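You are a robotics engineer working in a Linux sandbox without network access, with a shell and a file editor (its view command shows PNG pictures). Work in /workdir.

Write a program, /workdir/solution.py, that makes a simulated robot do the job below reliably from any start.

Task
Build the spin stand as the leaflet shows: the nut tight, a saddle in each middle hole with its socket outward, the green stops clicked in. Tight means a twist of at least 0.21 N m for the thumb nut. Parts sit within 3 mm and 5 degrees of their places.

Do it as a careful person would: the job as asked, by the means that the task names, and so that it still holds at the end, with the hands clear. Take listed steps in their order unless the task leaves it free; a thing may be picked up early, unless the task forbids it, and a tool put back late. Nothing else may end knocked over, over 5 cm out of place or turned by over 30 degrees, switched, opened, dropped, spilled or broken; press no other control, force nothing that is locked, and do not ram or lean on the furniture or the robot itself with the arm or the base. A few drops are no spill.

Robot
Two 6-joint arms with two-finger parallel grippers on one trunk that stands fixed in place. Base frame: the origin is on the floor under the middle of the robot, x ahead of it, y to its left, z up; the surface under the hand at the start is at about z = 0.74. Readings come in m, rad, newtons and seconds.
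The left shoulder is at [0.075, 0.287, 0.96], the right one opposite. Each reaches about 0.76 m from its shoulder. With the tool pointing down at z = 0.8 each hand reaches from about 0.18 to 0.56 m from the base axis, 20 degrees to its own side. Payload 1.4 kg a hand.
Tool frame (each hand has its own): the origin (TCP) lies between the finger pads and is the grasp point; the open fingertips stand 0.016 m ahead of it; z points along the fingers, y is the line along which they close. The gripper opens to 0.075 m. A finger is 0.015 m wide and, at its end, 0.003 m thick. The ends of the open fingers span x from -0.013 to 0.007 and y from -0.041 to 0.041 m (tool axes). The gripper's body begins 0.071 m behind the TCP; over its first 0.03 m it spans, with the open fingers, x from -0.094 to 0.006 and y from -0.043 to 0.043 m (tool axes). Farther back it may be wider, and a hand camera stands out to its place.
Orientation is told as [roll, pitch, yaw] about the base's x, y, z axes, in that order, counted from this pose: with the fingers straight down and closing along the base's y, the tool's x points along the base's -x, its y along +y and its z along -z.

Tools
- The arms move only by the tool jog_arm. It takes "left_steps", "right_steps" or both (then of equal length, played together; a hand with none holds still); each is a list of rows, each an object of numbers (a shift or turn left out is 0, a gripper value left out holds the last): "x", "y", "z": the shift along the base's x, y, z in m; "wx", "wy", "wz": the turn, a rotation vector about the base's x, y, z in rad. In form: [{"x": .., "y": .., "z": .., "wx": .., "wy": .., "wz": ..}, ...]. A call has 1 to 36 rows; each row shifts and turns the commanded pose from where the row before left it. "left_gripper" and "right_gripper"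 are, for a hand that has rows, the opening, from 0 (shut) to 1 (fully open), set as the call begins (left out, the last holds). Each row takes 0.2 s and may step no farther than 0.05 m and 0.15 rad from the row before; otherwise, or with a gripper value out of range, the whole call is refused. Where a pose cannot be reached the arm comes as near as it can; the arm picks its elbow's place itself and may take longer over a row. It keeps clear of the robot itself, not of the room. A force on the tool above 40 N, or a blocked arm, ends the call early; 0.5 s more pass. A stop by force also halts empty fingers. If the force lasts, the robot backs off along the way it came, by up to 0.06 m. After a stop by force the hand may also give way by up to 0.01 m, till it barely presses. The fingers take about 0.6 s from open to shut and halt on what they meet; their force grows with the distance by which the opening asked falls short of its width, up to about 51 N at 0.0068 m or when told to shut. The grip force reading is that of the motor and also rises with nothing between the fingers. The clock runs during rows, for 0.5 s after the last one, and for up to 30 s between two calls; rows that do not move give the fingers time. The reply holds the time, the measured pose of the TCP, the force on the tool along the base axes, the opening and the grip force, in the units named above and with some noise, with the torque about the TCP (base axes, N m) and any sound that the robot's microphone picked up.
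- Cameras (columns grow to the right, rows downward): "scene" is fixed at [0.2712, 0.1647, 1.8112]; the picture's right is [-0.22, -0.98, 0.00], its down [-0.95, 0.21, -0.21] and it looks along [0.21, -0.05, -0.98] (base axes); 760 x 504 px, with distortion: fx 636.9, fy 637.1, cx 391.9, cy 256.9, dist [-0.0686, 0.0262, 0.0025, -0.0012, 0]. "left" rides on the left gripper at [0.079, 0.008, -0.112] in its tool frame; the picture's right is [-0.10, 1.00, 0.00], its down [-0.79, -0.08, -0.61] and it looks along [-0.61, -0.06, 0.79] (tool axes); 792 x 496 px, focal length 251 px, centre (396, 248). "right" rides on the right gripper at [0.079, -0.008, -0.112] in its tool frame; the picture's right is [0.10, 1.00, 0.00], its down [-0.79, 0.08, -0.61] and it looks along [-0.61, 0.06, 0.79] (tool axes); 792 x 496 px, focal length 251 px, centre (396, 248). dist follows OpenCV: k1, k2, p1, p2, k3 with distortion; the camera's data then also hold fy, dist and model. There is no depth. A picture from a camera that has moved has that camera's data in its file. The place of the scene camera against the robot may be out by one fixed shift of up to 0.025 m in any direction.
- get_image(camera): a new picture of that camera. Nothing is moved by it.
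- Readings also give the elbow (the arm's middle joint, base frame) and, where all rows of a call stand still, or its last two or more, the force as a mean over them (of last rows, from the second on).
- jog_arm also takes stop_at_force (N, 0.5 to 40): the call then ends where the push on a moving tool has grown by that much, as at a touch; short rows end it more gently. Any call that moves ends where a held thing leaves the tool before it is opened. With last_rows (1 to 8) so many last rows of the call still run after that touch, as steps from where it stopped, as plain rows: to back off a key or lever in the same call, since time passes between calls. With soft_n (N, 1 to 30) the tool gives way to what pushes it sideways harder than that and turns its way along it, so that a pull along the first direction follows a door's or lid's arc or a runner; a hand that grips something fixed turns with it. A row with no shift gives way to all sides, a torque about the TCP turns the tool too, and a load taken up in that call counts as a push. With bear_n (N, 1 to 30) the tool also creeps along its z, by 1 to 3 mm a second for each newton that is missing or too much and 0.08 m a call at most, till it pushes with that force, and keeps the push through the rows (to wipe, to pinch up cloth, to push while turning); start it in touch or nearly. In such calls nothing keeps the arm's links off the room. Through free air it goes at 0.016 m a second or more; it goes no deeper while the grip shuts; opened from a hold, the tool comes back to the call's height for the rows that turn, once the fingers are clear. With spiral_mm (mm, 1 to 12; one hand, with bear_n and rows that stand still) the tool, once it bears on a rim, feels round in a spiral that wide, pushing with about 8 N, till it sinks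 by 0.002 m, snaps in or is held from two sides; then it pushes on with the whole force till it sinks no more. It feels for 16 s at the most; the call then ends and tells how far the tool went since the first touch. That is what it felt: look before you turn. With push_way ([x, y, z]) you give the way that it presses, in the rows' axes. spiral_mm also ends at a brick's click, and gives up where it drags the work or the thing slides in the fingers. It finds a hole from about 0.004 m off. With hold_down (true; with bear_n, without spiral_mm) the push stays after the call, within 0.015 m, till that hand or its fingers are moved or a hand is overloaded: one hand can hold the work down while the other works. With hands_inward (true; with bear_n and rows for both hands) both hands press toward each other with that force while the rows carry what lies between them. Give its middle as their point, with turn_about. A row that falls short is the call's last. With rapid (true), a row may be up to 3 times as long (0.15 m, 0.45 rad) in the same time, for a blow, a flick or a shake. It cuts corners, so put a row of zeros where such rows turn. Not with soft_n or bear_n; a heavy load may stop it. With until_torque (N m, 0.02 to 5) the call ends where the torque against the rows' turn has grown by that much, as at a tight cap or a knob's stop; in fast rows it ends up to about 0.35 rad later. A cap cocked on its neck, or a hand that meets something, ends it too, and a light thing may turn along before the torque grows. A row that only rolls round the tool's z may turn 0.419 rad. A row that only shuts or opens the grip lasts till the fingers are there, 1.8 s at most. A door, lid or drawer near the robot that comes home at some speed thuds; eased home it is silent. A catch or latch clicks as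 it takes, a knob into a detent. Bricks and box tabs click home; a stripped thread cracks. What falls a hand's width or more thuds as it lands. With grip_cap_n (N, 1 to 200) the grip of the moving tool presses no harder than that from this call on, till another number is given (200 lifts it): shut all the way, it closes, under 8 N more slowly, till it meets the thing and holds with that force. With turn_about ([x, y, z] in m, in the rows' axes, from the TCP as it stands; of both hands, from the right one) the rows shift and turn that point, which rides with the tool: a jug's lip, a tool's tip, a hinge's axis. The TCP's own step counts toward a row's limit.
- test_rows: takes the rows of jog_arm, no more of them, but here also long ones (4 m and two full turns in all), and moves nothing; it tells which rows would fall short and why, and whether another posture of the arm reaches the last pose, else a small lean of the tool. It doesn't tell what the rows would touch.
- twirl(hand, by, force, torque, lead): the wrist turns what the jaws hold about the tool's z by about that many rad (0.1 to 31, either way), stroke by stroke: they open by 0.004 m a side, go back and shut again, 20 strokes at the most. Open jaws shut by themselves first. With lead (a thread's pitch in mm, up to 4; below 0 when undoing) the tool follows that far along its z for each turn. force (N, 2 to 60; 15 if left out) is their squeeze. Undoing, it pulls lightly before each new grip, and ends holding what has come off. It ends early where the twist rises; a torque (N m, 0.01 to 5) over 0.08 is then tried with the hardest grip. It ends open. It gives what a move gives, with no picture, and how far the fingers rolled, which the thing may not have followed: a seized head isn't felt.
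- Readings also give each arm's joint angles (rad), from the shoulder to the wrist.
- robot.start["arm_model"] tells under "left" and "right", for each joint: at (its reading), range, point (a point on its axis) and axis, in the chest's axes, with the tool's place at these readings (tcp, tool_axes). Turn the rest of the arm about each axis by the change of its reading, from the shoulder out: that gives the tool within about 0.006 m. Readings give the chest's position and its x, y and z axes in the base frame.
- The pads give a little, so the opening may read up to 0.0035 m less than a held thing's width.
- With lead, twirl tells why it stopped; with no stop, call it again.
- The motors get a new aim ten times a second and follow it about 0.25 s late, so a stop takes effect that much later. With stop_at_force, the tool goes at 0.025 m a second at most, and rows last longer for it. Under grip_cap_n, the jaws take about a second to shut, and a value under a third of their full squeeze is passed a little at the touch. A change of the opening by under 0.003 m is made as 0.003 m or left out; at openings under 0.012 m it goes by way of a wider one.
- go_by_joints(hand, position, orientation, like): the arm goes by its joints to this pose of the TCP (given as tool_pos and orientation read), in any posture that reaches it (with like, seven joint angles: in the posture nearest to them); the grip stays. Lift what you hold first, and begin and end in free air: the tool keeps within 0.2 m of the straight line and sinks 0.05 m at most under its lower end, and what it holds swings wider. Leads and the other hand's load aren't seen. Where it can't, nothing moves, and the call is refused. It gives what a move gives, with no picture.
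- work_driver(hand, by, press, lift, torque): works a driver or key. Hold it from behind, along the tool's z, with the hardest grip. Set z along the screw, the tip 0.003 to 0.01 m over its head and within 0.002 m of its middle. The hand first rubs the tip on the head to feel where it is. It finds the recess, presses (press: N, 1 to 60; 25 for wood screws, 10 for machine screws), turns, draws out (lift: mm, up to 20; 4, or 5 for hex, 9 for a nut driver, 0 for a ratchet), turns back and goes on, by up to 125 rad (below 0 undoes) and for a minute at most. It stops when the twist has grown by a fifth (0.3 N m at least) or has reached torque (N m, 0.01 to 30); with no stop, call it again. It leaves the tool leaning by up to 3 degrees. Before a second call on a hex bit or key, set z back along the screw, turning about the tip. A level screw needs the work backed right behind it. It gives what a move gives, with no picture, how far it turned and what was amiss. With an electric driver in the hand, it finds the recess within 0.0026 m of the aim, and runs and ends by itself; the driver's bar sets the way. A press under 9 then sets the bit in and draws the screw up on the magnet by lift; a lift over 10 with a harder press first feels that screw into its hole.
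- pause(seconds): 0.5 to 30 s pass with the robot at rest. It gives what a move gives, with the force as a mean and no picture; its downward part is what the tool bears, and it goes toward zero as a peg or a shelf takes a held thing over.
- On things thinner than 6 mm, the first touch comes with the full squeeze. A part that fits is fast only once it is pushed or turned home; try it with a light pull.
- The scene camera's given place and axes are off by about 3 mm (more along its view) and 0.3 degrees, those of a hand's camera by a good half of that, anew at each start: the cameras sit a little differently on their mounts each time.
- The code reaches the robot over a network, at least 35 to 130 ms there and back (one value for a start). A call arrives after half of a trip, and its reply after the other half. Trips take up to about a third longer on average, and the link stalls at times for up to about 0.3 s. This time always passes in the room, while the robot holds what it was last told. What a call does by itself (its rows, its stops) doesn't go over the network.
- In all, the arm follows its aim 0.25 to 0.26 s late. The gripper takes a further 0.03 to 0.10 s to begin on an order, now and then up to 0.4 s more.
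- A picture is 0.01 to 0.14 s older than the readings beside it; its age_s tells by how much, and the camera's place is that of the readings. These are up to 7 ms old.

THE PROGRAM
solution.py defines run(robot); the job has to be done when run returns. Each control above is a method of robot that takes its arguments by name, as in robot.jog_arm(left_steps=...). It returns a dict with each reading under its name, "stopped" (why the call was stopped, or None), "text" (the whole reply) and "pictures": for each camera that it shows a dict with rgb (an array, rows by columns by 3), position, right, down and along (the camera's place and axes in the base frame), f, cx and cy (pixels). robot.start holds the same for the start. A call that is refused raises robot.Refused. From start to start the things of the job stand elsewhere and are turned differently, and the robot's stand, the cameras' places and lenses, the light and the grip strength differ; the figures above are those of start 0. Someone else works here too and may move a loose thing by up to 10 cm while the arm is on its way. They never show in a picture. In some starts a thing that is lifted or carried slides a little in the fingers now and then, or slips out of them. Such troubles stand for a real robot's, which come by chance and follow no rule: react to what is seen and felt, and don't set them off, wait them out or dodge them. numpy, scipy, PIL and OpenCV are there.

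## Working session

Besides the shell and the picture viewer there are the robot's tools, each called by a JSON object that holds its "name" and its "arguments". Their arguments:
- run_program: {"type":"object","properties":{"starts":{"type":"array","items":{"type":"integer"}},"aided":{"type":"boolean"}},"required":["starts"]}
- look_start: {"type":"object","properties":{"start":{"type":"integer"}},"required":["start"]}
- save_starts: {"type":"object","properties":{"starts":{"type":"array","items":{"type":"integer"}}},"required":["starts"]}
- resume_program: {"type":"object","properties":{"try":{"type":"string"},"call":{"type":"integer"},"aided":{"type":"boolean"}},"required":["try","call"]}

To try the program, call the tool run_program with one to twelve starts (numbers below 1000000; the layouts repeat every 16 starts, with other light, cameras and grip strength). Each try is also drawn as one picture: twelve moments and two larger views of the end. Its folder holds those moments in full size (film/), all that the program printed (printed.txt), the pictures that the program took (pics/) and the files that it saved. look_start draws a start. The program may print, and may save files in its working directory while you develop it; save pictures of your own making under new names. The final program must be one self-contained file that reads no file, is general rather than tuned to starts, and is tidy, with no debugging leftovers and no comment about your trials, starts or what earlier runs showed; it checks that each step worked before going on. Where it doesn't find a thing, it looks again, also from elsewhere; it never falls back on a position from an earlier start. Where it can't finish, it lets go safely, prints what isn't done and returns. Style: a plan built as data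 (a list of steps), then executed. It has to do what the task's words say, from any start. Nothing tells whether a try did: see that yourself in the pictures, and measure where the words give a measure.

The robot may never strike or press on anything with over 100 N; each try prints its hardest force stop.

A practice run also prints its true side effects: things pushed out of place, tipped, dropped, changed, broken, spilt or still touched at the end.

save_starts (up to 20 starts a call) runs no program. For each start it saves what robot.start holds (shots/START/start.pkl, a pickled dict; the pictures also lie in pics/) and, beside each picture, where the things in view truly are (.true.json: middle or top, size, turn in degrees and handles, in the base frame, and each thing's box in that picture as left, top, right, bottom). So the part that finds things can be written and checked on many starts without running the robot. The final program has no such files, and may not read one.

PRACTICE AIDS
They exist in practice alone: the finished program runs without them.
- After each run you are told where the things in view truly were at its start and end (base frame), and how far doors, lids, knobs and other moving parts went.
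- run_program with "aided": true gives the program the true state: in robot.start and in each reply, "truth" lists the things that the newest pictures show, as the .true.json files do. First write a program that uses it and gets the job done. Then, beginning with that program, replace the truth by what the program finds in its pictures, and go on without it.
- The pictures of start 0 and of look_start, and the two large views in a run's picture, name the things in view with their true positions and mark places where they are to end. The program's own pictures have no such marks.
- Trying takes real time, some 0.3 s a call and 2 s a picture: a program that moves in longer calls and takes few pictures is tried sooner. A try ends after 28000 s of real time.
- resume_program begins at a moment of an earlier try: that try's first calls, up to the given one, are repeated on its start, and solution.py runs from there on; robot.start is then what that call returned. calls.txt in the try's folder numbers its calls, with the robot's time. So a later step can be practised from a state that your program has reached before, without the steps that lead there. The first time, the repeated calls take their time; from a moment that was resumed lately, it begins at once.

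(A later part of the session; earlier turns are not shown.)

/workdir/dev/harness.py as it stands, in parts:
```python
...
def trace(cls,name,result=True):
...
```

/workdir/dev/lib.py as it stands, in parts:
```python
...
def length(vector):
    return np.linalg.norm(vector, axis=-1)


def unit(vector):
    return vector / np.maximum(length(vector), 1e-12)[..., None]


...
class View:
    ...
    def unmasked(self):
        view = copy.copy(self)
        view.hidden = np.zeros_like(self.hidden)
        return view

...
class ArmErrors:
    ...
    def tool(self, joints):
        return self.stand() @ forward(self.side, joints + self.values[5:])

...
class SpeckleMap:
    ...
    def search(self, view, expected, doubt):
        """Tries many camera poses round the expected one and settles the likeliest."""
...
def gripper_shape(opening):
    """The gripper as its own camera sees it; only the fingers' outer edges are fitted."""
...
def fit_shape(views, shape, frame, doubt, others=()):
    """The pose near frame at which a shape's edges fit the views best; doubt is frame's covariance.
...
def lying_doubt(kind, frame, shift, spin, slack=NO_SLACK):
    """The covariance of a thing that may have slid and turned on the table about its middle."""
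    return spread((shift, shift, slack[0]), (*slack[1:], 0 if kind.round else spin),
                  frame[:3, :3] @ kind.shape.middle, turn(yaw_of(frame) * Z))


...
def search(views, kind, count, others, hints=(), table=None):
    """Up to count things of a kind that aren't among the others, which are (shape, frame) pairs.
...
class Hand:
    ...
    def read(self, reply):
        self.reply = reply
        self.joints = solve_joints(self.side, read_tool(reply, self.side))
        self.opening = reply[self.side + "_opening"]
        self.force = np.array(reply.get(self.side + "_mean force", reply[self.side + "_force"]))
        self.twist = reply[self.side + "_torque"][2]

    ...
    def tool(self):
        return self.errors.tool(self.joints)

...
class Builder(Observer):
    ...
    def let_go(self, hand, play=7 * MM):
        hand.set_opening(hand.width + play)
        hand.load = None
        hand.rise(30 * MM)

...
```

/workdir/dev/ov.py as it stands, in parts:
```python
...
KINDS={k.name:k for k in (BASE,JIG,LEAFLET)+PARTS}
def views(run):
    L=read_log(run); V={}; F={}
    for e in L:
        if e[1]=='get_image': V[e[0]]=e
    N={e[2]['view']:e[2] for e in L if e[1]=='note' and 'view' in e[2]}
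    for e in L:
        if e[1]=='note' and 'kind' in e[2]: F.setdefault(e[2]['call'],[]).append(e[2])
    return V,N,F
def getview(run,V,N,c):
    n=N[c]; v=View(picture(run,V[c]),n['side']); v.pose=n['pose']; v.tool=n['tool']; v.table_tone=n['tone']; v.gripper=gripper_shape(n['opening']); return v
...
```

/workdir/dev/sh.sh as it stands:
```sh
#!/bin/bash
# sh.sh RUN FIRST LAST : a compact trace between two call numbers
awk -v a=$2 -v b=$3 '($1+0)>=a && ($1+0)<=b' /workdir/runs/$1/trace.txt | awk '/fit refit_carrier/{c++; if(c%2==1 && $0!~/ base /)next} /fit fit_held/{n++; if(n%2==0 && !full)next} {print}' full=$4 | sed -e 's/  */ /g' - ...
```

View /workdir/tmp/o.png

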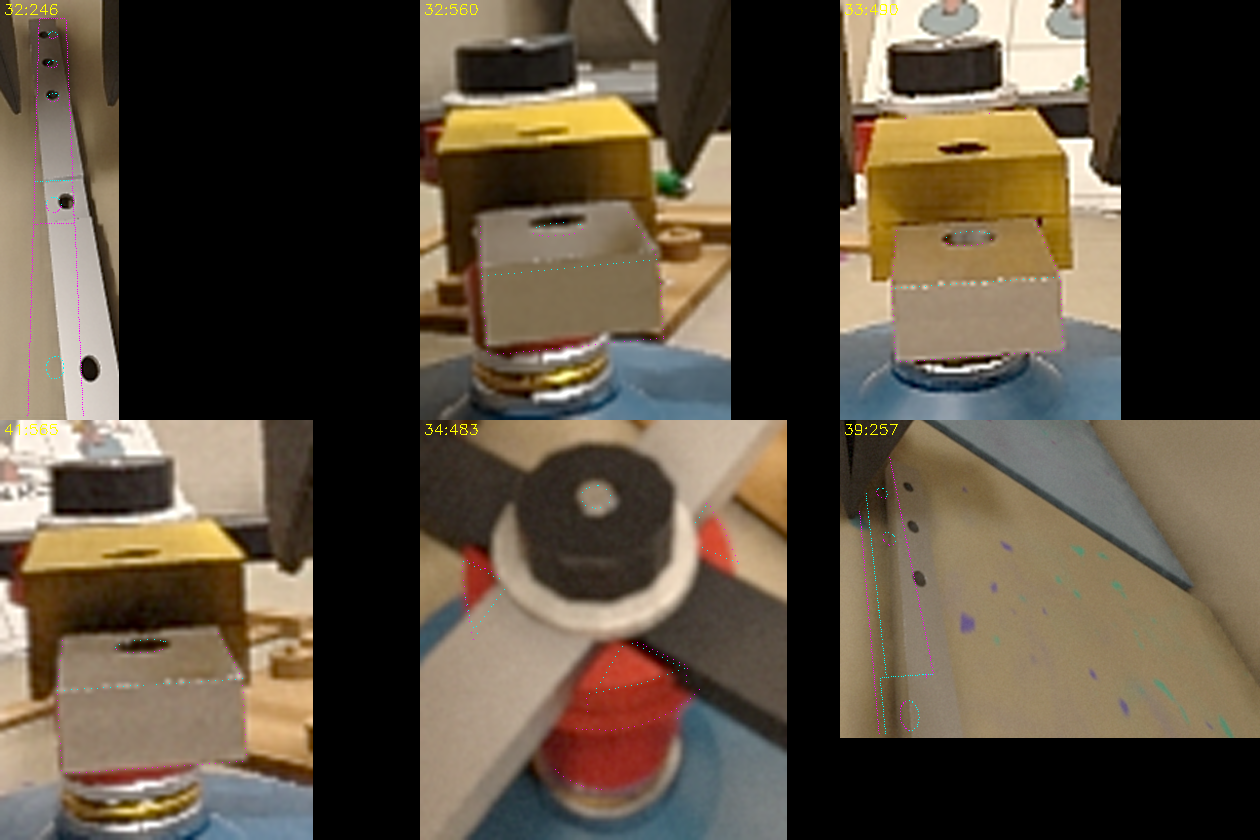

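```bash
cd /workdir; dev/sh.sh 029_start32 222 243 1 | grep -v -E "sink|===" | cut -c1-130; dev/sh.sh 029_start32 88 98 1 | grep -v -E "sink|===" | cut -c1-130
```

```text
 222 glide l rows5 trail[2.4 -2.3 -2.8] F[0.1 -0.8 -3.0] open62.8
 222 check_seated left red hub@[450 67 44] red hub red hub@[450 67 44]
 223 lk 15/21 sd0.65 tool [452.9 64.4 127.6] y69 l-1 r-1
 223 C red hub q0.69 n351 d[0.2 0.0 0.6]mm [-0.0 -0.0 0.1]deg
 223 offset_of . red hub@[451 67 44] .
 223 fit fit_mounted red hub q0.70 n360 d[-0.2 -0.8 2.6]mm [0.2 -0.1 -0.1]deg
 223 fit fit_mounted red hub q0.71 n360 d[-0.3 -0.8 -4.0]mm [0.3 -0.1 -0.1]deg
 223 -> [-0.2 -0.8 2.6]mm [0.2 -0.1 -0.1]deg
 223 mount silver arm
 223 fetch silver arm
 223 lay_aside [left silver arm@[641 314 10] [635.8 332.7 28.8] y97 l4 r-20 open36 turn0 c2.6]
 223 take [left silver arm@[641 314 10] [635.8 332.7 28.8] y97 l4 r-20 open36 turn0 c2.6]
 223 reach [left silver arm@[641 314 10] [635.8 332.7 28.8] y97 l4 r-20 open36 turn0 c2.6]
 223 go left [608.4 329.4 103.9] y97 l4 r-20 0.036
 224 travel.follow l rows2 trail[2.3 -2.9 -3.1] F[0.4 0.9 -1.8] open62.8
 225 travel.follow l rows10 trail[-2.7 -4.7 2.4] F[-0.2 0.7 2.2] open35.7
 225 align left . [1.0 0.0 9.5] 2
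 226 lk 8/22 sd0.98 tool [607.2 325.0 106.2] y97 l3 r-20
 226 L silver arm q0.51 n424 d[-0.5 -0.5 0.1]mm [0.0 -0.0 -0.3]deg
 228 lk 6/16 sd0.94 tool [629.5 334.6 56.5] y97 l6 r-21
 228 L silver arm q0.54 n434 d[-0.2 0.1 -0.1]mm [-0.0 -0.0 -0.0]deg
 230 lk 6/15 sd0.93 tool [627.3 332.2 52.9] y97 l4 r-20
 230 L silver arm q0.52 n446 d[-0.0 0.1 0.0]mm [-0.0 -0.0 0.0]deg
 230 -> [626.4 331.2 52.7] y97 l4 r-20
 231 glide l rows8 trail[1.6 0.6 -0.4] F[-8.4 0.5 1.6] open35.7
 232 take.set_opening l rows1 trail[1.9 0.5 -0.8] F[0.2 0.2 3.8] open23.2
 233 lk 0/8 sd1.20 tool [637.9 333.1 28.4] y96 l4 r-21
 234 glide l rows4 trail[-1.0 -1.0 -9.9] F[2.0 0.5 -4.8] open23.2
 234 put_down left arr(141, 4, 4) arr(141,)
 235 lk 6/12 sd0.96 tool [634.5 331.4 42.2] y96 l4 r-20
 235 H silver arm q0.40 n387 d[1.3 0.0 0.6]mm [-0.4 -1.1 0.9]deg
 235 H silver arm q0.40 n387 d[1.3 0.0 0.7]mm [-0.4 -1.1 0.9]deg
 235 go left [533.5 350.3 46.1] y101 l-0 r-20 0.0232
 236 travel.follow l rows11 trail[-4.9 0.5 -3.0] F[-0.2 -0.2 0.2] open23.2
 236 align left . [1.0 0.0 9.5] 1
 237 lk 22/45 sd0.70 tool [530.9 349.3 44.5] y101 l0 r-20
 239 lk 20/41 sd0.64 tool [539.0 352.2 30.5] y102 l-1 r-21
 241 lk 21/44 sd0.59 tool [534.6 351.8 26.9] y102 l-1 r-20
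 241 -> [533.6 350.0 26.1] y101 l-0 r-20
 242 glide l rows4 trail[4.3 -0.3 3.1] F[-3.1 -0.2 6.7] open23.0
 242 let_go left
 243 let_go.set_opening l rows1 trail[4.3 -0.4 1.5] F[-6.0 -0.0 6.4] open29.0
 88 take.set_opening r rows1 trail[1.8 0.2 -2.4] F[-2.2 -1.1 1.0] open32.3
 89 lk 9/12 sd0.47 tool [548.1 -58.4 29.5] y10 l24 r0
 90 glide r rows4 trail[1.6 -0.1 -6.1] F[2.0 -0.1 -3.9] open32.0
 90 -> right
 90 set_down right ball cage base@[451 67 0] [0.0 0.0 -706.0] y40 l180 r0 0.0065
 90 go right [450.1 66.7 110.3] y50 l24 r-0 0.032
 91 travel.follow r rows14 trail[-0.1 -3.5 -1.5] F[1.8 1.2 2.1] open32.0
 91 align right . [4.1 0.0 11.0] 3
 92 lk 19/24 sd0.50 tool [450.5 62.7 108.7] y48 l24 r-0
 92 H ball cage q0.11 n107 d[-0.2 0.1 -0.0]mm [-0.4 -0.4 -0.1]deg
 92 H ball cage q0.27 n111 d[0.2 0.2 -7.5]mm [-1.1 0.9 -0.0]deg
 92 H ball cage q0.24 n103 d[-5.7 -6.3 3.7]mm [-15.0 13.9 -0.3]deg
 92 C base q0.41 n456 d[-0.5 -0.5 0.1]mm [0.2 -0.2 -0.0]deg
 94 lk 18/21 sd0.50 tool [448.7 67.3 104.9] y52 l25 r0
 94 H ball cage q0.16 n106 d[-0.2 0.2 0.2]mm [-0.6 -0.3 -0.2]deg
 94 H ball cage q0.26 n110 d[-0.4 -0.3 -7.0]mm [-1.3 0.5 -0.1]deg
 94 H ball cage q0.30 n88 d[3.1 3.9 -5.6]mm [-12.7 10.8 -0.0]deg
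 94 C base q0.43 n455 d[-0.3 -0.3 -0.0]mm [0.2 -0.1 -0.0]deg
 96 lk 17/21 sd0.49 tool [452.3 69.1 101.4] y50 l26 r0
 96 H ball cage q0.13 n106 d[-0.2 0.2 0.1]mm [-0.4 -0.3 -0.2]deg
 96 H ball cage q0.26 n103 d[-0.2 -0.3 -6.2]mm [-5.1 4.7 0.0]deg
 96 H ball cage q0.29 n102 d[-4.5 -5.5 1.4]mm [-14.5 12.8 0.0]deg
 96 C base q0.46 n451 d[-0.2 -0.1 -0.0]mm [0.2 -0.1 0.0]deg
 98 lk 19/25 sd0.47 tool [452.6 69.8 100.5] y50 l26 r0
 98 H ball cage q0.10 n106 d[-0.3 0.1 0.1]mm [-0.5 -0.6 -0.2]deg
 98 H ball cage q0.26 n104 d[-0.2 -0.3 -6.3]mm [-6.2 5.2 0.1]deg
 98 H ball cage q0.61 n123 d[-1.5 -1.5 -11.7]mm [16.9 -12.0 0.3]deg
 98 SURPRISE the ball cage has slid in the fingers
 98 TROUBLE the ball cage can't be set down as it is held
 98 free_hands
 98 put_down right arr(752, 4, 4) arr(752,)
```

```bash
cd /workdir/dev; python3 ovs.py 029 32:89:c 32:92:c 32:92:0 32:98:2 34:101:c 34:118:c 38:414:c 37:334:c -s 300 -c 4; cd ..; dev/sh.sh 029_start34 90 103 1 | grep -v -E "sink|===| C base" | cut -c1-130
```

```text
 91 lk 10/21 sd0.72 tool [459.3 164.9 107.5] y42 l26 r1
 91 H ball cage q0.60 n107 d[-0.2 -0.7 -0.7]mm [-1.4 -0.2 -0.0]deg
 91 H ball cage q0.61 n111 d[-1.3 -1.5 -0.5]mm [-0.4 -1.4 -0.0]deg
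 93 lk 9/20 sd0.68 tool [455.1 162.1 101.4] y40 l25 r1
 93 H ball cage q0.62 n107 d[-0.3 -0.6 -0.7]mm [-1.5 0.0 0.1]deg
 93 H ball cage q0.67 n110 d[-1.7 -1.7 0.4]mm [-2.2 0.8 0.2]deg
 95 lk 10/21 sd0.66 tool [456.2 161.2 103.1] y40 l25 r1
 95 H ball cage q0.62 n108 d[-0.3 -0.6 -0.7]mm [-1.5 0.1 0.1]deg
 95 H ball cage q0.64 n108 d[-2.2 -2.2 0.9]mm [-2.4 1.2 0.2]deg
 95 -> [455.8 161.3 102.6] y40 l25 r1
 95 slip_on left [455.8 161.3 102.6] y40 l25 r1 ball cage base@[457 163 0] [0.0 0.0 -706.0] y70 l180 r0 0.003
 96 glide l rows7 trail[0.4 1.6 4.0] F[0.8 -1.8 12.1] open32.2
 97 lk 9/18 sd0.70 tool [456.0 162.1 98.0] y39 l26 r1
 97 H ball cage q0.69 n108 d[-0.3 -0.7 -0.7]mm [-1.7 0.2 0.1]deg
 97 H ball cage q0.70 n108 d[-2.2 -2.1 0.8]mm [-2.6 1.2 0.2]deg
 98 slip_on.feel_down l rows2 trail[-1.7 -0.8 2.5] F[1.1 0.9 5.8] open32.2
 99 slip_on.feel_down l rows6 trail[0.0 0.0 0.0] F[-0.7 1.2 2.3] open32.2 stopped=stopped in row 3 (left hand): the force on the t
 100 lk 9/17 sd0.65 tool [455.2 161.8 97.2] y40 l29 r-1
 100 H ball cage q0.66 n110 d[-0.5 -0.8 -1.2]mm [-0.6 -1.2 0.0]deg
 100 H ball cage q0.65 n111 d[-1.2 -1.4 -0.7]mm [-0.6 -1.6 -0.0]deg
 100 -> False
 101 glide l rows11 trail[0.6 -1.3 0.0] F[-5.3 2.7 -0.5] open32.2
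 101 SURPRISE the ball cage has missed its place
 101 set_down left ball cage base@[457 163 0] [0.0 0.0 -706.0] y90 l180 r0 0.003
 101 go left [456.1 161.1 114.1] y60 l24 r-0 0.0322
 102 travel.follow l rows7 trail[-2.3 -3.1 0.0] F[-5.4 3.2 -0.5] open32.2
 102 align left . [4.6 0.0 14.8] 3
 103 lk 12/20 sd0.71 tool [453.7 156.3 114.5] y59 l23 r-0
 103 H ball cage q0.55 n112 d[-0.3 -1.0 -1.1]mm [0.4 -1.5 0.2]deg
 103 H ball cage q0.57 n110 d[-0.2 -0.9 -1.2]mm [0.7 -1.8 0.1]degTraceback (most recent call last):
  File "/workdir/dev/ovs.py", line 13, in <module>
    im=picture(run,V[c])['rgb'][...,::-1]
                   ~^^^
KeyError: 101
```

View /workdir/tmp/o.png

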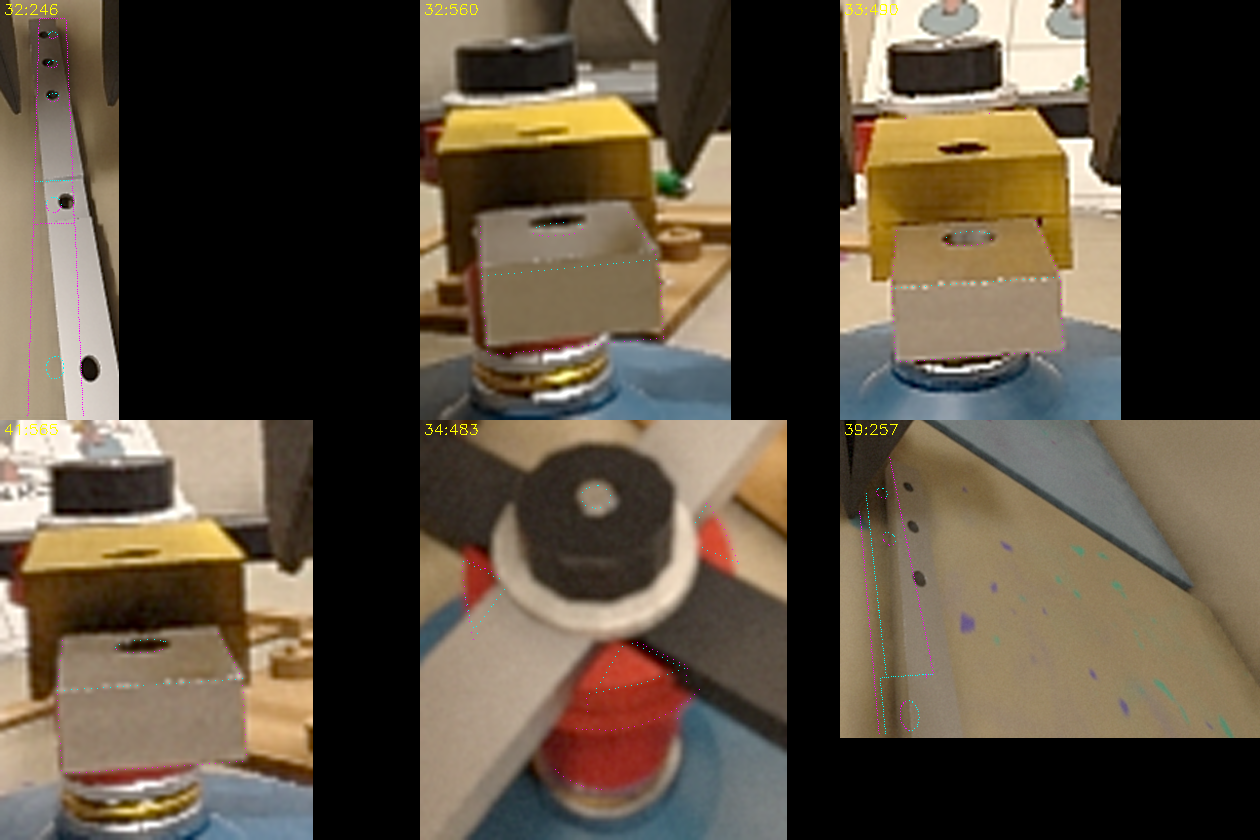

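```bash
cd /workdir/dev; python3 ovs.py 029 32:89:c 32:92:c 32:92:0 32:98:2 34:95:0 34:100:0 38:413:c 37:334:c -s 300 -c 4; cd ..; dev/sh.sh 029_start37 316 334 1 | grep -v -E "sink|===| C base" | cut -c1-130
```

```text
 316 lk 17/26 sd0.54 tool [509.2 100.7 151.6] y40 l41 r0
 316 H clamp disc q0.34 n99 d[0.2 0.1 0.7]mm [-1.1 0.5 -0.0]deg
 316 H clamp disc q0.34 n100 d[-0.7 -0.5 1.9]mm [0.6 -0.6 -0.0]deg
 316 H clamp disc q0.35 n96 d[-0.5 -0.4 1.0]mm [-1.7 1.2 0.0]deg
 318 lk 11/18 sd0.59 tool [504.4 107.4 138.5] y44 l42 r1
 318 H clamp disc q0.32 n100 d[0.2 0.3 1.2]mm [0.3 0.0 -0.1]deg
 318 H clamp disc q0.33 n99 d[0.4 0.3 1.3]mm [0.2 -0.8 -0.1]deg
 318 H clamp disc q0.31 n100 d[1.1 1.0 0.3]mm [-1.2 0.8 0.0]deg
 318 C red hub q0.64 n151 d[0.6 -0.0 -0.0]mm [-0.0 0.1 -0.0]deg
 320 lk 14/22 sd0.56 tool [508.6 104.3 137.7] y42 l40 r0
 320 H clamp disc q0.35 n100 d[0.1 0.4 1.1]mm [0.4 0.3 -0.0]deg
 320 H clamp disc q0.35 n99 d[0.8 0.8 1.1]mm [0.3 -0.8 -0.0]deg
 320 H clamp disc q0.34 n100 d[-0.7 -0.7 -5.3]mm [-14.0 13.9 0.4]deg
 322 lk 14/24 sd0.55 tool [508.3 104.3 137.3] y42 l40 r-0
 322 H clamp disc q0.36 n100 d[0.2 0.4 1.1]mm [0.3 0.1 -0.0]deg
 322 H clamp disc q0.36 n101 d[0.6 0.5 1.2]mm [0.2 -0.7 -0.0]deg
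 322 H clamp disc q0.34 n99 d[-0.3 -0.4 -5.5]mm [-13.6 14.0 0.2]deg
 322 C red hub q0.66 n168 d[0.2 0.4 -0.2]mm [0.1 0.1 0.0]deg
 324 lk 14/22 sd0.54 tool [508.3 105.9 138.0] y42 l41 r0
 324 H clamp disc q0.35 n100 d[0.2 0.4 1.2]mm [0.2 -0.1 -0.0]deg
 324 H clamp disc q0.35 n99 d[0.4 0.4 1.3]mm [0.2 -0.7 -0.0]deg
 324 H clamp disc q0.31 n99 d[-2.2 -2.1 -4.6]mm [-14.2 13.9 0.5]deg
 326 lk 15/24 sd0.53 tool [508.9 105.8 137.7] y42 l41 r0
 326 H clamp disc q0.36 n101 d[0.2 0.4 1.2]mm [0.2 -0.1 -0.0]deg
 326 H clamp disc q0.35 n102 d[0.7 0.7 1.1]mm [0.3 -0.7 -0.0]deg
 326 H clamp disc q0.34 n99 d[0.8 0.6 -6.1]mm [-13.8 13.9 0.4]deg
 326 C red hub q0.67 n172 d[0.1 0.1 -0.3]mm [0.0 0.1 0.0]deg
 326 -> [507.6 104.9 136.8] y42 l40 r0
 326 slip_on right [507.6 104.9 136.8] y42 l40 r0 clamp disc red hub@[511 108 44] [0.0 0.0 -680.0] y-90 l180 r0 0.0045
 327 glide r rows7 trail[3.0 3.7 4.7] F[0.6 1.0 5.3] open38.2
 328 glide r rows4 trail[5.5 5.5 8.9] F[1.6 2.8 8.8] open38.2
 329 lk 14/21 sd0.52 tool [514.1 110.4 132.8] y42 l43 r0
 329 H clamp disc q0.36 n102 d[0.2 0.3 1.2]mm [-0.0 -0.3 -0.1]deg
 329 H clamp disc q0.36 n101 d[0.6 0.6 1.2]mm [0.2 -0.5 -0.0]deg
 329 H clamp disc q0.30 n99 d[1.8 1.4 0.1]mm [-1.7 0.6 0.0]deg
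 330 slip_on.feel_down r rows2 trail[0.0 0.0 0.0] F[-1.0 -0.3 5.7] open37.5 stopped=stopped in row 2 (right hand): it sank and bea
 331 lk 9/14 sd0.56 tool [518.9 114.2 124.8] y42 l46 r1
 331 H clamp disc q0.04 n90 d[-0.1 -0.1 -0.5]mm [-0.1 -0.2 -0.0]deg
 331 H clamp disc q0.14 n96 d[0.6 0.5 1.1]mm [5.5 -6.6 -0.2]deg
 331 H clamp disc q0.17 n74 d[1.8 1.3 6.1]mm [-15.4 14.7 0.7]deg
 331 C red hub q0.60 n201 d[0.1 -0.1 0.1]mm [0.0 0.1 0.0]deg
 331 -> True
 331 let_go right 0.007
 332 let_go.set_opening r rows1 trail[0.2 0.4 0.8] F[-4.4 -3.6 -0.0] open47.6
 333 glide r rows5 trail[-0.1 0.2 -4.9] F[0.5 1.4 -2.8] open47.6
 333 check_seated right clamp disc@[511 108 104] clamp disc red hub@[511 109 44]
 334 lk 12/18 sd0.63 tool [518.4 113.7 148.0] y42 l46 r0
 334 offset_of . clamp disc@[511 108 104] .
 334 fit fit_mounted clamp disc q0.06 n90 d[0.4 -0.1 0.1]mm [-0.3 0.1 -0.0]deg
 334 fit fit_mounted clamp disc q0.05 n119 d[0.0 0.0 -1.2]mm [-0.1 0.5 0.0]deg
 334 -> [1000.0 1000.0 1000.0]mm [57.3 57.3 57.3]deg
 334 TROUBLE the clamp disc doesn't sit right
 334 free_hands
```

View /workdir/tmp/o.png

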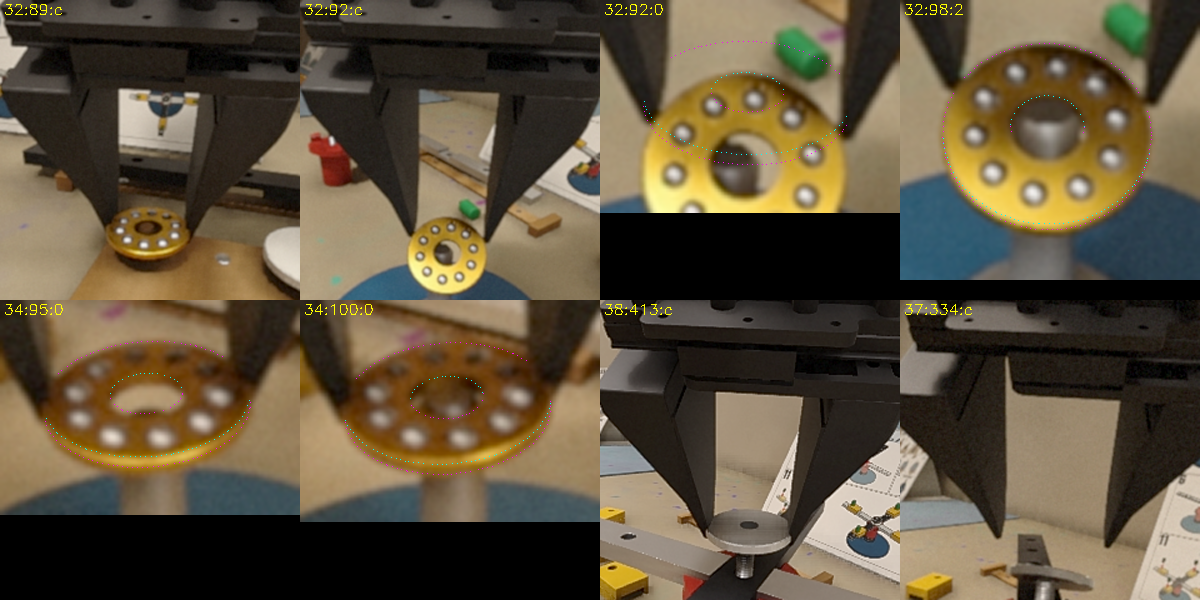

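```bash
cd /workdir/dev; cat > closing.py <<'EOF'
from ov import *
import re,glob
np.set_printoptions(precision=1,suppress=True,linewidth=200,floatmode='fixed')
for s in sys.argv[2:]:
    run=f'{sys.argv[1]}_start{s}'; V,N,F=views(run); T=open(f'/workdir/runs/{run}/trace.txt').read().split('\n')
    for i,l in enumerate(T):
        if 'take.set_opening' in l and ' look ' in T[i+1]:
            c=int(T[i+1].split()[0]); nxt=[k for k in sorted(N) if k>c][:4]
            if not nxt or not N[nxt[0]]['load']: continue
            n1=N[nxt[0]]; K=KINDS[n1['load']]
            if 'arm' in K.name or K is HUB: continue
            v=getview(run,V,N,c).unmasked() ; v.tool=N[c]['tool']; g=gripper_shape(N[c]['opening'])
            fr=v.tool@n1['held']
            th=min([t for t in N[c]['things'] if t[0]==K.name],key=lambda t:length(t[1][:3,3]-fr[:3,3]))
            oth=[(KINDS[n].shape,f) for n,f,m in N[c]['things'] if f is not th[1]]+[(g,v.tool)]
            fit=fit_shape([v],K.shape,th[1],lying_doubt(K,th[1],2*MM,0.06),oth)
            h=v.tool[:3,1]; h=unit(np.array([h[1],-h[0],0])) # horizontal, away from the camera
            d=(fit.frame-fr)[:3,3]*1e3; out=[]
            for k in nxt[1:4]:
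                f=[f for f in F.get(k,[]) if f['who']=='fit_held']
                if len(f)>1 and N[k]['load']:
                    y=N[k]['tool'][:3,1]; hh=unit(np.array([y[1],-y[0],0])); e=[(x['frame']-x['start'])[:3,3]*1e3 for x in f[:2]]
                    out.append(f"[{e[0]@hh:+.1f} {e[0][2]:+.1f}|{e[1]@hh:+.1f} {e[1][2]:+.1f} q{f[1]['quality']:.2f}]")
            res=[x for x in T[i:i+120] if re.search('slip_on.feel_down|missed its|slid in|let_go.set_op',x)][:1]
            print(s,c,f'{K.name[:9]:9s} q{fit.quality:.2f} fwd{d@h:+.1f} z{d[2]:+.1f}',*out,'MISS' if res and 'let_go' not in res[0] else '')
EOF
(python3 closing.py 029 32 33 34 37 38 > /tmp/a.txt & python3 closing.py 029 39 41 44 45 46 > /tmp/b.txt; wait); cat /tmp/a.txt /tmp/b.txt | sort -k3,4 -s | grep -v -E "saddle|bearing"; cat /tmp/a.txt /tmp/b.txt | grep -E "saddle|bearing" | sort -k3,3 -s | awk 'NR%3==0 || /MISS/'
```

```text
32 89 ball cage q0.55 fwd-1.9 z-0.2 [+0.1 +0.2|-0.5 -7.0 q0.26] [-0.0 +0.1|-0.3 -6.2 q0.26] [-0.1 +0.1|-0.4 -6.3 q0.26] MISS
32 143 ball cage q0.61 fwd+0.5 z+0.0 [+0.5 +0.1|+1.5 -0.2 q0.62] [+0.4 +0.1|+2.1 -1.1 q0.58] [+0.4 +0.2|+0.6 +0.5 q0.65] 
33 98 ball cage q0.64 fwd+0.1 z+0.1 [+0.1 +0.2|-0.2 +0.3 q0.77] [+0.1 +0.2|+0.3 +0.0 q0.76] [+0.1 +0.2|-0.1 +0.3 q0.76] 
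34 86 ball cage q0.53 fwd-1.0 z-0.2 [-0.7 -0.7|-2.0 -0.5 q0.61] [-0.7 -0.7|-2.4 +0.4 q0.67] [-0.6 -0.7|-3.1 +0.9 q0.64] MISS
37 63 ball cage q0.62 fwd+1.2 z-0.0 [+0.3 +0.8|+3.5 -1.6 q0.67] [+0.3 +0.8|+0.9 +0.7 q0.71] [+0.3 +0.8|+0.7 +0.7 q0.68] 
38 63 ball cage q0.61 fwd+1.3 z+0.2 [+0.5 +0.6|+2.9 -0.6 q0.73] [+0.5 +0.6|+2.4 -0.4 q0.71] [+0.5 +0.5|+2.7 -0.5 q0.69] 
39 64 ball cage q0.56 fwd-2.0 z-0.0 [-0.8 -0.9|-1.0 -0.7 q0.73] [-0.8 -0.8|-1.1 -0.6 q0.73] [-0.8 -0.9|-1.1 -0.6 q0.66] 
41 71 ball cage q0.51 fwd-1.4 z+0.0 [-0.1 -0.1|-0.5 +0.3 q0.74] [-0.1 -0.2|-0.5 +0.0 q0.72] [-0.1 -0.2|-0.2 -0.1 q0.74] 
44 66 ball cage q0.29 fwd-1.0 z-0.0 [+0.0 +0.0|+0.1 -0.1 q0.78] [+0.0 +0.1|-0.1 +0.2 q0.74] [+0.0 +0.2|+0.9 -0.3 q0.76] 
45 126 ball cage q0.56 fwd-0.1 z-0.1 [-0.2 -0.5|-0.2 -1.6 q0.52] [-0.5 -0.4|-0.4 -1.7 q0.47] [-0.4 -0.4|-0.5 -0.5 q0.47] 
46 116 ball cage q0.68 fwd+1.5 z+0.2 [+0.8 +0.7|+3.4 -1.0 q0.70] [+0.8 +0.7|+2.7 -0.5 q0.62] [+0.8 +0.7|+3.1 -0.8 q0.70] 
32 375 clamp dis q0.73 fwd-0.1 z+0.1 [-0.1 +0.2|-0.2 +1.1 q0.67] [-0.1 +0.2|-0.2 +1.1 q0.64] [-0.1 +0.2|-0.2 +1.0 q0.64] 
33 299 clamp dis q0.56 fwd+1.9 z+0.3 [+0.2 +0.8|-0.5 +1.1 q0.39] [+0.2 +0.8|-0.7 +1.5 q0.39] [+0.2 +0.8|-0.8 +1.5 q0.40] 
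34 348 clamp dis q0.50 fwd+0.3 z-0.0 [-0.0 -0.0|-0.6 +0.2 q0.33] [+0.0 +0.0|-0.1 +0.0 q0.32] [+0.0 +0.0|+0.1 -0.0 q0.32] 
37 313 clamp dis q0.44 fwd+2.3 z+0.1 [+0.4 +1.2|+0.5 +1.3 q0.33] [+0.4 +1.1|+1.1 +1.1 q0.35] [+0.4 +1.1|+0.8 +1.2 q0.36] MISS
38 398 clamp dis q0.91 fwd+1.1 z-0.1 [+0.2 +0.3|+0.7 +0.1 q0.66] [+0.2 +0.3|+0.3 +0.2 q0.63] [+0.2 +0.3|+0.3 +0.2 q0.66] MISS
41 342 clamp dis q0.67 fwd+1.0 z+0.1 [+0.1 +0.4|+0.0 +0.5 q0.57] [+0.1 +0.4|+0.3 +0.3 q0.58] [+0.1 +0.4|+0.3 +0.4 q0.57] MISS
44 336 clamp dis q0.72 fwd+0.3 z+0.1 [+0.2 +0.2|+0.1 +1.6 q0.48] [+0.3 +0.2|+0.2 +0.9 q0.56] [+0.3 +0.2|+0.2 +1.3 q0.56] 
46 282 clamp dis q0.64 fwd-0.1 z+0.1 [-0.2 +0.4|-0.3 +1.2 q0.62] [-0.2 +0.4|-0.4 +1.6 q0.70] [-0.2 +0.3|-0.3 +1.2 q0.61] 
33 641 green sto q0.76 fwd-0.1 z-0.1 [-0.1 +0.1|+0.3 +0.3 q0.81] [+0.0 +0.0|+0.3 -0.2 q0.85] [+0.0 +0.0|+0.5 -0.2 q0.86] 
33 684 green sto q0.59 fwd-0.4 z+0.2 [+0.1 -0.2|-0.0 -1.7 q0.79] [+0.1 -0.2|+0.1 -2.0 q0.74] [+0.1 -0.2|+0.0 -2.1 q0.80] 
33 728 green sto q0.64 fwd+1.0 z+0.2 [+0.5 +0.0|+0.6 +1.5 q0.77] [+0.5 +0.0|+0.6 +1.3 q0.78] [+0.5 +0.0|+0.5 +1.3 q0.77] MISS
34 36 green sto q0.73 fwd-0.5 z+0.3 
41 665 green sto q0.79 fwd+2.4 z+0.3 [+1.0 -0.3|+1.0 -1.6 q0.95] [+0.9 -0.3|+0.8 -2.0 q0.94] [+0.9 -0.3|+0.9 -1.9 q0.90] 
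41 696 green sto q0.84 fwd-0.4 z-0.1 [-0.2 -0.1|-0.3 -1.4 q0.86] [-0.1 -0.1|-0.1 -1.4 q0.85] [-0.1 -0.1|-0.2 -1.1 q0.82] 
46 608 green sto q0.73 fwd+0.0 z+0.0 
46 629 green sto q0.81 fwd+1.6 z+0.3 [+0.8 -0.3|+0.6 -1.9 q0.93] [+1.0 -0.3|+1.1 -1.5 q0.94] [+1.0 -0.3|+1.2 -1.6 q0.91] 
46 657 green sto q0.58 fwd-0.9 z-0.0 
46 691 green sto q0.71 fwd+1.2 z+0.3 [+0.5 -0.3|-0.1 -2.2 q0.81] [+0.5 -0.3|+0.2 -2.2 q0.83] [+0.5 -0.3|+0.2 -1.9 q0.75] 
46 720 green sto q0.69 fwd+1.3 z-0.0 
46 743 green sto q0.75 fwd-0.0 z+0.0 [+0.1 +0.1|+0.3 +0.7 q0.90] [+0.0 +0.1|+0.2 +0.8 q0.89] [-0.0 +0.1|+0.2 +0.7 q0.92] 
32 401 thumb nut q0.74 fwd-0.1 z+0.0 [-0.2 +0.0|-0.7 +0.2 q0.61] [-0.0 +0.0|-0.2 +0.6 q0.56] [-0.0 +0.1|-0.4 +0.1 q0.54] 
33 326 thumb nut q0.76 fwd+2.8 z+0.3 [+0.7 +1.1|+2.6 +0.4 q0.41] [+0.6 +1.2|+1.5 +0.9 q0.41] [+0.6 +1.2|+1.8 +0.8 q0.37] MISS
34 373 thumb nut q0.49 fwd-0.0 z-0.1 [+0.1 -0.1|+0.0 -0.3 q0.62] [+0.1 -0.1|-0.0 -0.3 q0.67] [+0.1 +0.0|-0.1 -0.1 q0.66] 
38 439 thumb nut q0.76 fwd-0.4 z+0.0 [-0.3 -0.3|-0.5 -0.1 q0.76] [-0.3 -0.2|-0.8 +0.3 q0.71] [-0.3 -0.2|-0.5 -0.0 q0.70] 
41 372 thumb nut q0.53 fwd-0.1 z+0.0 [+0.0 -0.1|-0.2 -0.2 q0.68] [-0.0 -0.0|-0.3 +0.2 q0.67] [-0.0 +0.0|-0.3 +0.2 q0.59] 
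44 364 thumb nut q0.68 fwd-0.3 z+0.0 [-0.2 +0.3|-0.5 +1.7 q0.70] [-0.2 +0.3|-0.1 +1.7 q0.72] [-0.2 +0.2|-0.5 +2.2 q0.65] MISS
46 314 thumb nut q0.65 fwd-0.1 z+0.0 [-0.4 -0.0|-0.6 +0.5 q0.71] [-0.4 +0.0|-0.7 +0.6 q0.70] [-0.4 +0.0|-0.7 +0.6 q0.74] 
33 66 bearing r q0.43 fwd+0.1 z-0.1 [-0.2 -0.1|-0.5 +0.7 q0.63] [-0.1 -0.0|-0.6 +1.0 q0.60] [-0.2 -0.0|-0.5 +0.7 q0.64] 
34 147 bearing r q0.41 fwd-1.2 z+0.1 [-1.2 -0.1|-1.4 +0.3 q0.54] [-1.3 +0.1|-1.3 +0.4 q0.56] [-1.4 +0.1|-1.5 +0.8 q0.56] 
37 95 bearing r q0.29 fwd+2.0 z+0.1 [+0.5 +0.7|+6.5 -0.6 q0.45] [+0.6 +0.7|+4.8 +0.3 q0.46] [+0.5 +0.8|+2.3 -0.1 q0.56] MISS
38 34 bearing r q0.38 fwd-1.5 z-0.0 [-1.4 -0.2|-2.2 +1.7 q0.56] [-1.4 -0.2|-1.7 +0.6 q0.61] [-1.3 -0.3|-1.8 +1.2 q0.57] 
39 94 bearing r q0.62 fwd+0.4 z-0.1 [+0.0 -0.1|+0.4 -0.4 q0.51] [+0.1 -0.1|+0.3 -0.3 q0.53] [+0.1 -0.1|+0.5 -0.4 q0.52] 
44 36 bearing r q0.62 fwd+0.1 z+0.1 [-0.1 +0.1|-0.3 +1.2 q0.55] [-0.1 +0.2|-0.2 +3.6 q0.63] [-0.0 +0.5|-0.2 +3.1 q0.61] MISS
45 183 bearing r q0.28 fwd+3.8 z+0.1 [+0.5 +0.6|+0.8 +0.4 q0.76] [+0.5 +0.6|+1.9 -0.3 q0.77] [+0.5 +0.6|+2.6 -0.8 q0.77] 
32 514 saddle    q0.92 fwd-0.8 z+0.2 [-1.0 -0.3|-0.9 -0.4 q0.58] [-1.1 -0.3|-0.8 -0.4 q0.57] [-1.0 -0.3|-0.8 -0.4 q0.57] 
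33 470 saddle    q0.86 fwd-0.1 z+0.2 [-0.0 +0.3|-0.4 +0.9 q0.87] [-0.1 +0.3|-0.5 +0.9 q0.89] [-0.1 +0.3|-0.3 +0.7 q0.84] 
34 555 saddle    q0.79 fwd+0.3 z+0.2 [+0.3 +0.2|+0.1 +0.5 q0.79] [+0.4 +0.1|+0.5 -0.0 q0.81] [+0.4 +0.2|+0.6 -0.1 q0.84] 
34 630 saddle    q0.76 fwd+1.0 z+0.1 [+0.7 +0.5|+1.2 +0.1 q0.75] [+0.7 +0.6|+0.6 +0.7 q0.71] [+0.7 +0.5|+0.6 +0.7 q0.72] MISS
34 674 saddle    q0.82 fwd-0.1 z+0.1 [-0.2 +0.4|-0.8 +1.5 q0.65] [-0.3 +0.6|-1.2 +2.0 q0.70] [-0.4 +0.7|-1.1 +1.9 q0.70] 
38 589 saddle    q0.80 fwd-0.3 z+0.1 MISS
41 483 saddle    q0.87 fwd-0.4 z+0.1 [-0.4 +0.3|-1.0 +1.0 q0.85] [-0.4 +0.3|-1.1 +1.2 q0.84] [-0.3 +0.2|-0.7 +0.8 q0.83] 
41 640 saddle    q0.68 fwd-0.4 z+0.0 [-0.3 +0.1|-0.6 +0.3 q0.76] [-0.2 +0.1|-0.9 +0.3 q0.73] [-0.2 +0.1|-0.3 +0.1 q0.72] 
44 600 saddle    q0.84 fwd-0.0 z+0.1 [-0.2 +0.3|-1.0 +0.9 q0.84] [-0.2 +0.3|-0.7 +0.7 q0.83] [-0.2 +0.3|-0.7 +0.7 q0.83] 
46 413 saddle    q0.85 fwd-0.7 z+0.1 [-0.6 +0.1|-0.9 +0.6 q0.87] [-0.6 +0.2|-1.0 +0.8 q0.87] [-0.6 +0.2|-1.0 +0.8 q0.88] 
46 522 saddle    q0.85 fwd-0.4 z+0.1 [-0.4 +0.1|-0.7 +0.5 q0.88] [-0.6 +0.3|-1.1 +1.1 q0.90] [-0.4 +0.1|-1.0 +1.1 q0.88] 
```

```bash
cd /workdir; python3 - <<'EOF'
import re,glob
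for f in sorted(glob.glob('runs/029_*/trace.txt')):
    L=open(f).read().split('\n')
    for i,l in enumerate(L):
        if re.search(r' slip_on (left|right)',l):
            j=i+1
            while not re.search(r'-> (True|False)|TROUBLE',L[j]): j+=1
            S=L[i:j+1]
            if any('feel_down' in x for x in S):
                m=re.search(r'\[ *([-\d.]+) +([-\d.]+) +([-\d.]+)\] y(\S+) l(\S+) \S+ ([a-z ]+?) (base|red|silver|black|saddle)',l); o=[float(m[k]) for k in (1,2,3)]
                out=[f[14:16],l.split()[0],m[6],'l'+m[5],'gap'+l.split()[-1]]
                for x in S[1:]:
                    t=re.search(r'trail\[(.*?)\] F\[(.*?)\]',x)
                    if t: out.append(('SP' if 'feel_down' in x else 'g')+f"({' '.join(t[1].split())}|{t[2].split()[2]})"+('!' if 'stopped' in x else ''))
                    t=re.search(r'look .* tool \[(.*?)\]',x)
                    if t: out.append('L['+' '.join(f'{float(a)-b:.1f}' for a,b in zip(t[1].split(),o))+']')
                print(*out,S[-1].split()[-1])
EOF
```

```text
33 232 silver arm l12 gap0.008 g(0.3 -0.9 2.7|9.7) L[0.8 -1.7 -6.4] SP(0.0 0.0 0.0|3.7)! L[-0.6 1.6 -23.7] True
33 335 thumb nut l36 gap0 g(-0.4 -0.7 3.7|1.9) L[-0.5 -0.3 -6.7] SP(-7.6 2.7 -2.1|5.9) SP(0.0 0.0 0.0|3.3)! L[-3.5 0.6 -10.3] True
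34 95 ball cage l25 gap0.003 g(0.4 1.6 4.0|12.1) L[0.2 0.8 -4.6] SP(-1.7 -0.8 2.5|5.8) SP(0.0 0.0 0.0|2.3)! L[-0.6 0.5 -5.4] False
34 111 ball cage l23 gap0.003 g(0.2 -0.2 3.3|5.5) g(0.2 1.0 6.8|14.7) L[0.2 0.5 -6.0] SP(-0.1 2.4 7.6|6.1) SP(0.0 0.0 0.0|2.5)! L[0.0 0.6 -5.2] False
34 643 saddle l16 gap0 g(1.1 -1.2 2.3|4.2) g(1.2 -1.4 6.5|13.0) L[1.9 -1.9 -7.5] SP(0.0 0.0 0.0|5.8)! L[1.9 2.4 -13.4] True
37 104 bearing ring l33 gap0.0025 g(-1.0 0.3 3.2|11.7) L[-0.6 0.5 -4.9] SP(0.0 0.0 0.0|4.5)! L[-1.2 0.9 -45.5] True
37 326 clamp disc l40 gap0.0045 g(3.0 3.7 4.7|5.3) g(5.5 5.5 8.9|8.8) L[6.5 5.5 -4.0] SP(0.0 0.0 0.0|5.7)! L[11.3 9.3 -12.0] True
38 407 clamp disc l33 gap0.005 g(1.0 0.6 4.6|1.8) g(2.6 1.9 8.3|8.2) L[3.2 1.9 -4.8] SP(-0.6 6.4 7.8|6.2) SP(0.0 0.0 0.0|2.6)! L[2.7 4.1 -4.4] False
41 353 clamp disc l40 gap0.0055 g(0.4 0.1 3.4|3.8) g(0.2 0.2 6.3|11.9) L[0.8 0.6 -5.4] SP(-0.9 -4.4 -3.4|6.2) SP(0.0 0.0 0.0|-0.3)! L[-0.8 -2.1 -16.5] True
44 46 bearing ring l-24 gap0.0035 g(0.5 -0.1 3.9|2.6) g(1.2 0.0 6.6|5.3) g(1.2 -0.4 13.5|12.1) L[0.9 -0.2 -11.1] SP(-6.1 3.7 10.6|6.0) SP(0.0 0.0 0.0|1.7)! L[-2.2 1.0 -13.7] True
44 214 silver arm l28 gap0.007 g(0.6 -1.8 4.4|5.1) g(0.5 -2.3 7.8|13.1) L[0.7 -2.3 -4.9] SP(0.0 0.0 0.0|4.4)! L[0.8 5.5 -24.4] True
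44 377 thumb nut l-28 gap0 g(2.6 -1.3 6.7|6.6) L[2.4 -2.5 -3.4] SP(-9.4 4.0 4.6|5.8) SP(0.0 0.0 0.0|2.3)! L[-7.0 -0.7 -4.1] False
44 396 thumb nut l-28 gap0 g(0.4 2.3 6.1|6.7) L[1.6 0.8 -3.9] SP(0.0 0.0 0.0|5.8)! L[-2.9 0.3 -9.5] True
46 217 silver arm l12 gap0.0085 g(0.4 0.6 5.3|12.2) L[0.5 0.1 -2.7] SP(0.0 0.0 0.0|3.5)! L[-0.6 2.6 -22.2] True
```

```bash
cd /workdir; for x in "38 270 278" "39 379 386" "41 262 269" "38 587 592" "38 316 322"; do set -- $x; echo "== $x"; dev/sh.sh 029_start$1 $2 $3 1 | grep -v -E "===|free_hands|sink|step| C | L |align|->" | tail -11 | cut -c1-135; done; cd dev; python3 ovs.py 029 38:274:c 38:278:c 39:383:c 39:386:c 41:266:c 41:269:c 38:589:c 38:592:c -s 300 -c 4
```

```text
== 38 270 278
 275 lk 25/29 sd0.40 tool [471.3 -256.8 18.1] y-62 l28 r0
 276 glide r rows4 trail[-0.1 -1.2 -5.4] F[0.8 0.7 -5.3] open21.7
 276 set_down right black arm silver arm@[457 107 94] [0.0 0.0 -740.0] y-90 l180 r0 0.009
 276 go right [442.7 89.0 149.2] y52 l29 r0 0.0217
 277 travel.follow r rows31 trail[-1.2 -6.7 -2.4] F[-6.9 -5.9 -2.1] open21.7
 278 lk 24/27 sd0.55 tool [441.5 80.0 144.3] y50 l27 r-0
 278 H black arm q0.42 n319 d[-0.3 -0.3 0.4]mm [0.0 0.5 0.2]deg
 278 H black arm q0.82 n323 d[-0.4 -0.5 5.9]mm [-1.5 1.6 -0.1]deg
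 278 SURPRISE the black arm has slid in the fingers
 278 TROUBLE the black arm can't be set down as it is held
 278 put_down right arr(194, 4, 4) arr(194,)
== 39 379 386
 382 take.set_opening r rows1 trail[0.3 -0.4 -0.0] F[-0.1 0.4 3.0] open21.6
 383 lk 21/30 sd0.31 tool [467.8 -317.0 18.4] y-41 l24 r-0
 384 glide r rows4 trail[0.2 0.1 -4.7] F[0.2 0.2 -5.4] open21.6
 384 set_down right black arm silver arm@[458 62 94] [0.0 0.0 -740.0] y90 l180 r0 0.008
 384 go right [439.3 48.6 150.3] y36 l24 r-0 0.0216
 385 travel.follow r rows22 trail[1.7 -3.2 -1.3] F[1.3 1.4 0.0] open21.6
 386 lk 19/27 sd0.56 tool [441.7 44.0 148.6] y34 l24 r-1
 386 H black arm q0.43 n317 d[0.2 0.2 0.6]mm [0.0 -0.1 0.9]deg
 386 H black arm q0.73 n328 d[0.8 1.0 6.6]mm [-2.2 3.1 0.5]deg
 386 SURPRISE the black arm has slid in the fingers
 386 TROUBLE the black arm can't be set down as it is held
== 41 262 269
 266 lk 28/34 sd0.31 tool [475.6 -255.2 17.1] y-61 l36 r-0
 267 glide r rows4 trail[-0.2 -1.5 -4.7] F[0.1 1.0 -4.7] open21.7
 267 set_down right black arm silver arm@[508 112 94] [0.0 0.0 -740.0] y90 l180 r0 0.0095
 267 go right [493.6 93.2 148.0] y52 l37 r-0 0.0217
 268 travel.follow r rows33 trail[-2.5 -7.5 -1.8] F[-0.5 0.5 1.1] open21.7
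 269 lk 22/24 sd0.59 tool [492.5 83.6 144.2] y50 l36 r-0
 269 H black arm q0.39 n327 d[0.1 0.1 0.7]mm [-0.2 0.7 0.9]deg
 269 H black arm q0.65 n339 d[-0.5 -0.2 5.2]mm [-1.9 1.6 0.6]deg
 269 SURPRISE the black arm has slid in the fingers
 269 TROUBLE the black arm can't be set down as it is held
 269 put_down right arr(121, 4, 4) arr(121,)
== 38 587 592
 588 take.set_opening l rows1 trail[0.2 -0.7 -0.5] F[-0.8 0.1 2.2] open31.3
 589 lk 5/8 sd0.82 tool [515.9 435.8 19.9] y26 l24 r0
 590 glide l rows4 trail[0.6 0.0 -6.1] F[0.5 -0.3 -3.5] open31.3
 590 set_down left saddle silver arm@[457 107 94] [-100.0 0.0 -739.5] y180 l180 r0 0
 590 go left [485.0 13.6 140.0] y-73 l24 r0 0.0313
 591 travel.follow l rows28 trail[0.9 0.6 0.7] F[0.6 -0.1 2.1] open31.3
 592 lk 42/46 sd0.56 tool [484.7 13.9 140.1] y-73 l23 r0
 592 H saddle q0.36 n148 d[0.0 0.5 -1.2]mm [2.5 -0.8 -0.1]deg
 592 H saddle q0.80 n140 d[0.5 -1.6 -5.3]mm [-7.5 -2.1 -0.2]deg
 592 SURPRISE the saddle has slid in the fingers
 592 TROUBLE the saddle can't be set down as it is held
== 38 316 322
 316 lk 15/16 sd0.44 tool [591.7 -355.7 33.3] y1 l37 r1
 318 lk 15/16 sd0.43 tool [587.8 -359.0 27.5] y-0 l36 r0
 319 glide r rows5 trail[-0.8 -0.2 0.2] F[-2.8 1.4 4.6] open36.0
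 320 take.set_opening r rows1 trail[-0.1 -0.1 0.0] F[-2.2 -0.1 3.5] open21.1
 321 lk 13/13 sd0.43 tool [587.9 -360.6 16.8] y-1 l36 r0
 322 glide r rows4 trail[0.0 0.0 0.0] F[0.9 0.2 -0.8] open0.0 stopped=stopped in row 4 (right hand): the held thing left the tool; the 
 322 TROUBLE the right arm fell short: stopped in row 4 (right hand): the held thing left the tool; the commanded pose is now the measuTraceback (most recent call last):
  File "/workdir/dev/ovs.py", line 13, in <module>
    im=picture(run,V[c])['rgb'][...,::-1]
                   ~^^^
KeyError: 274
```

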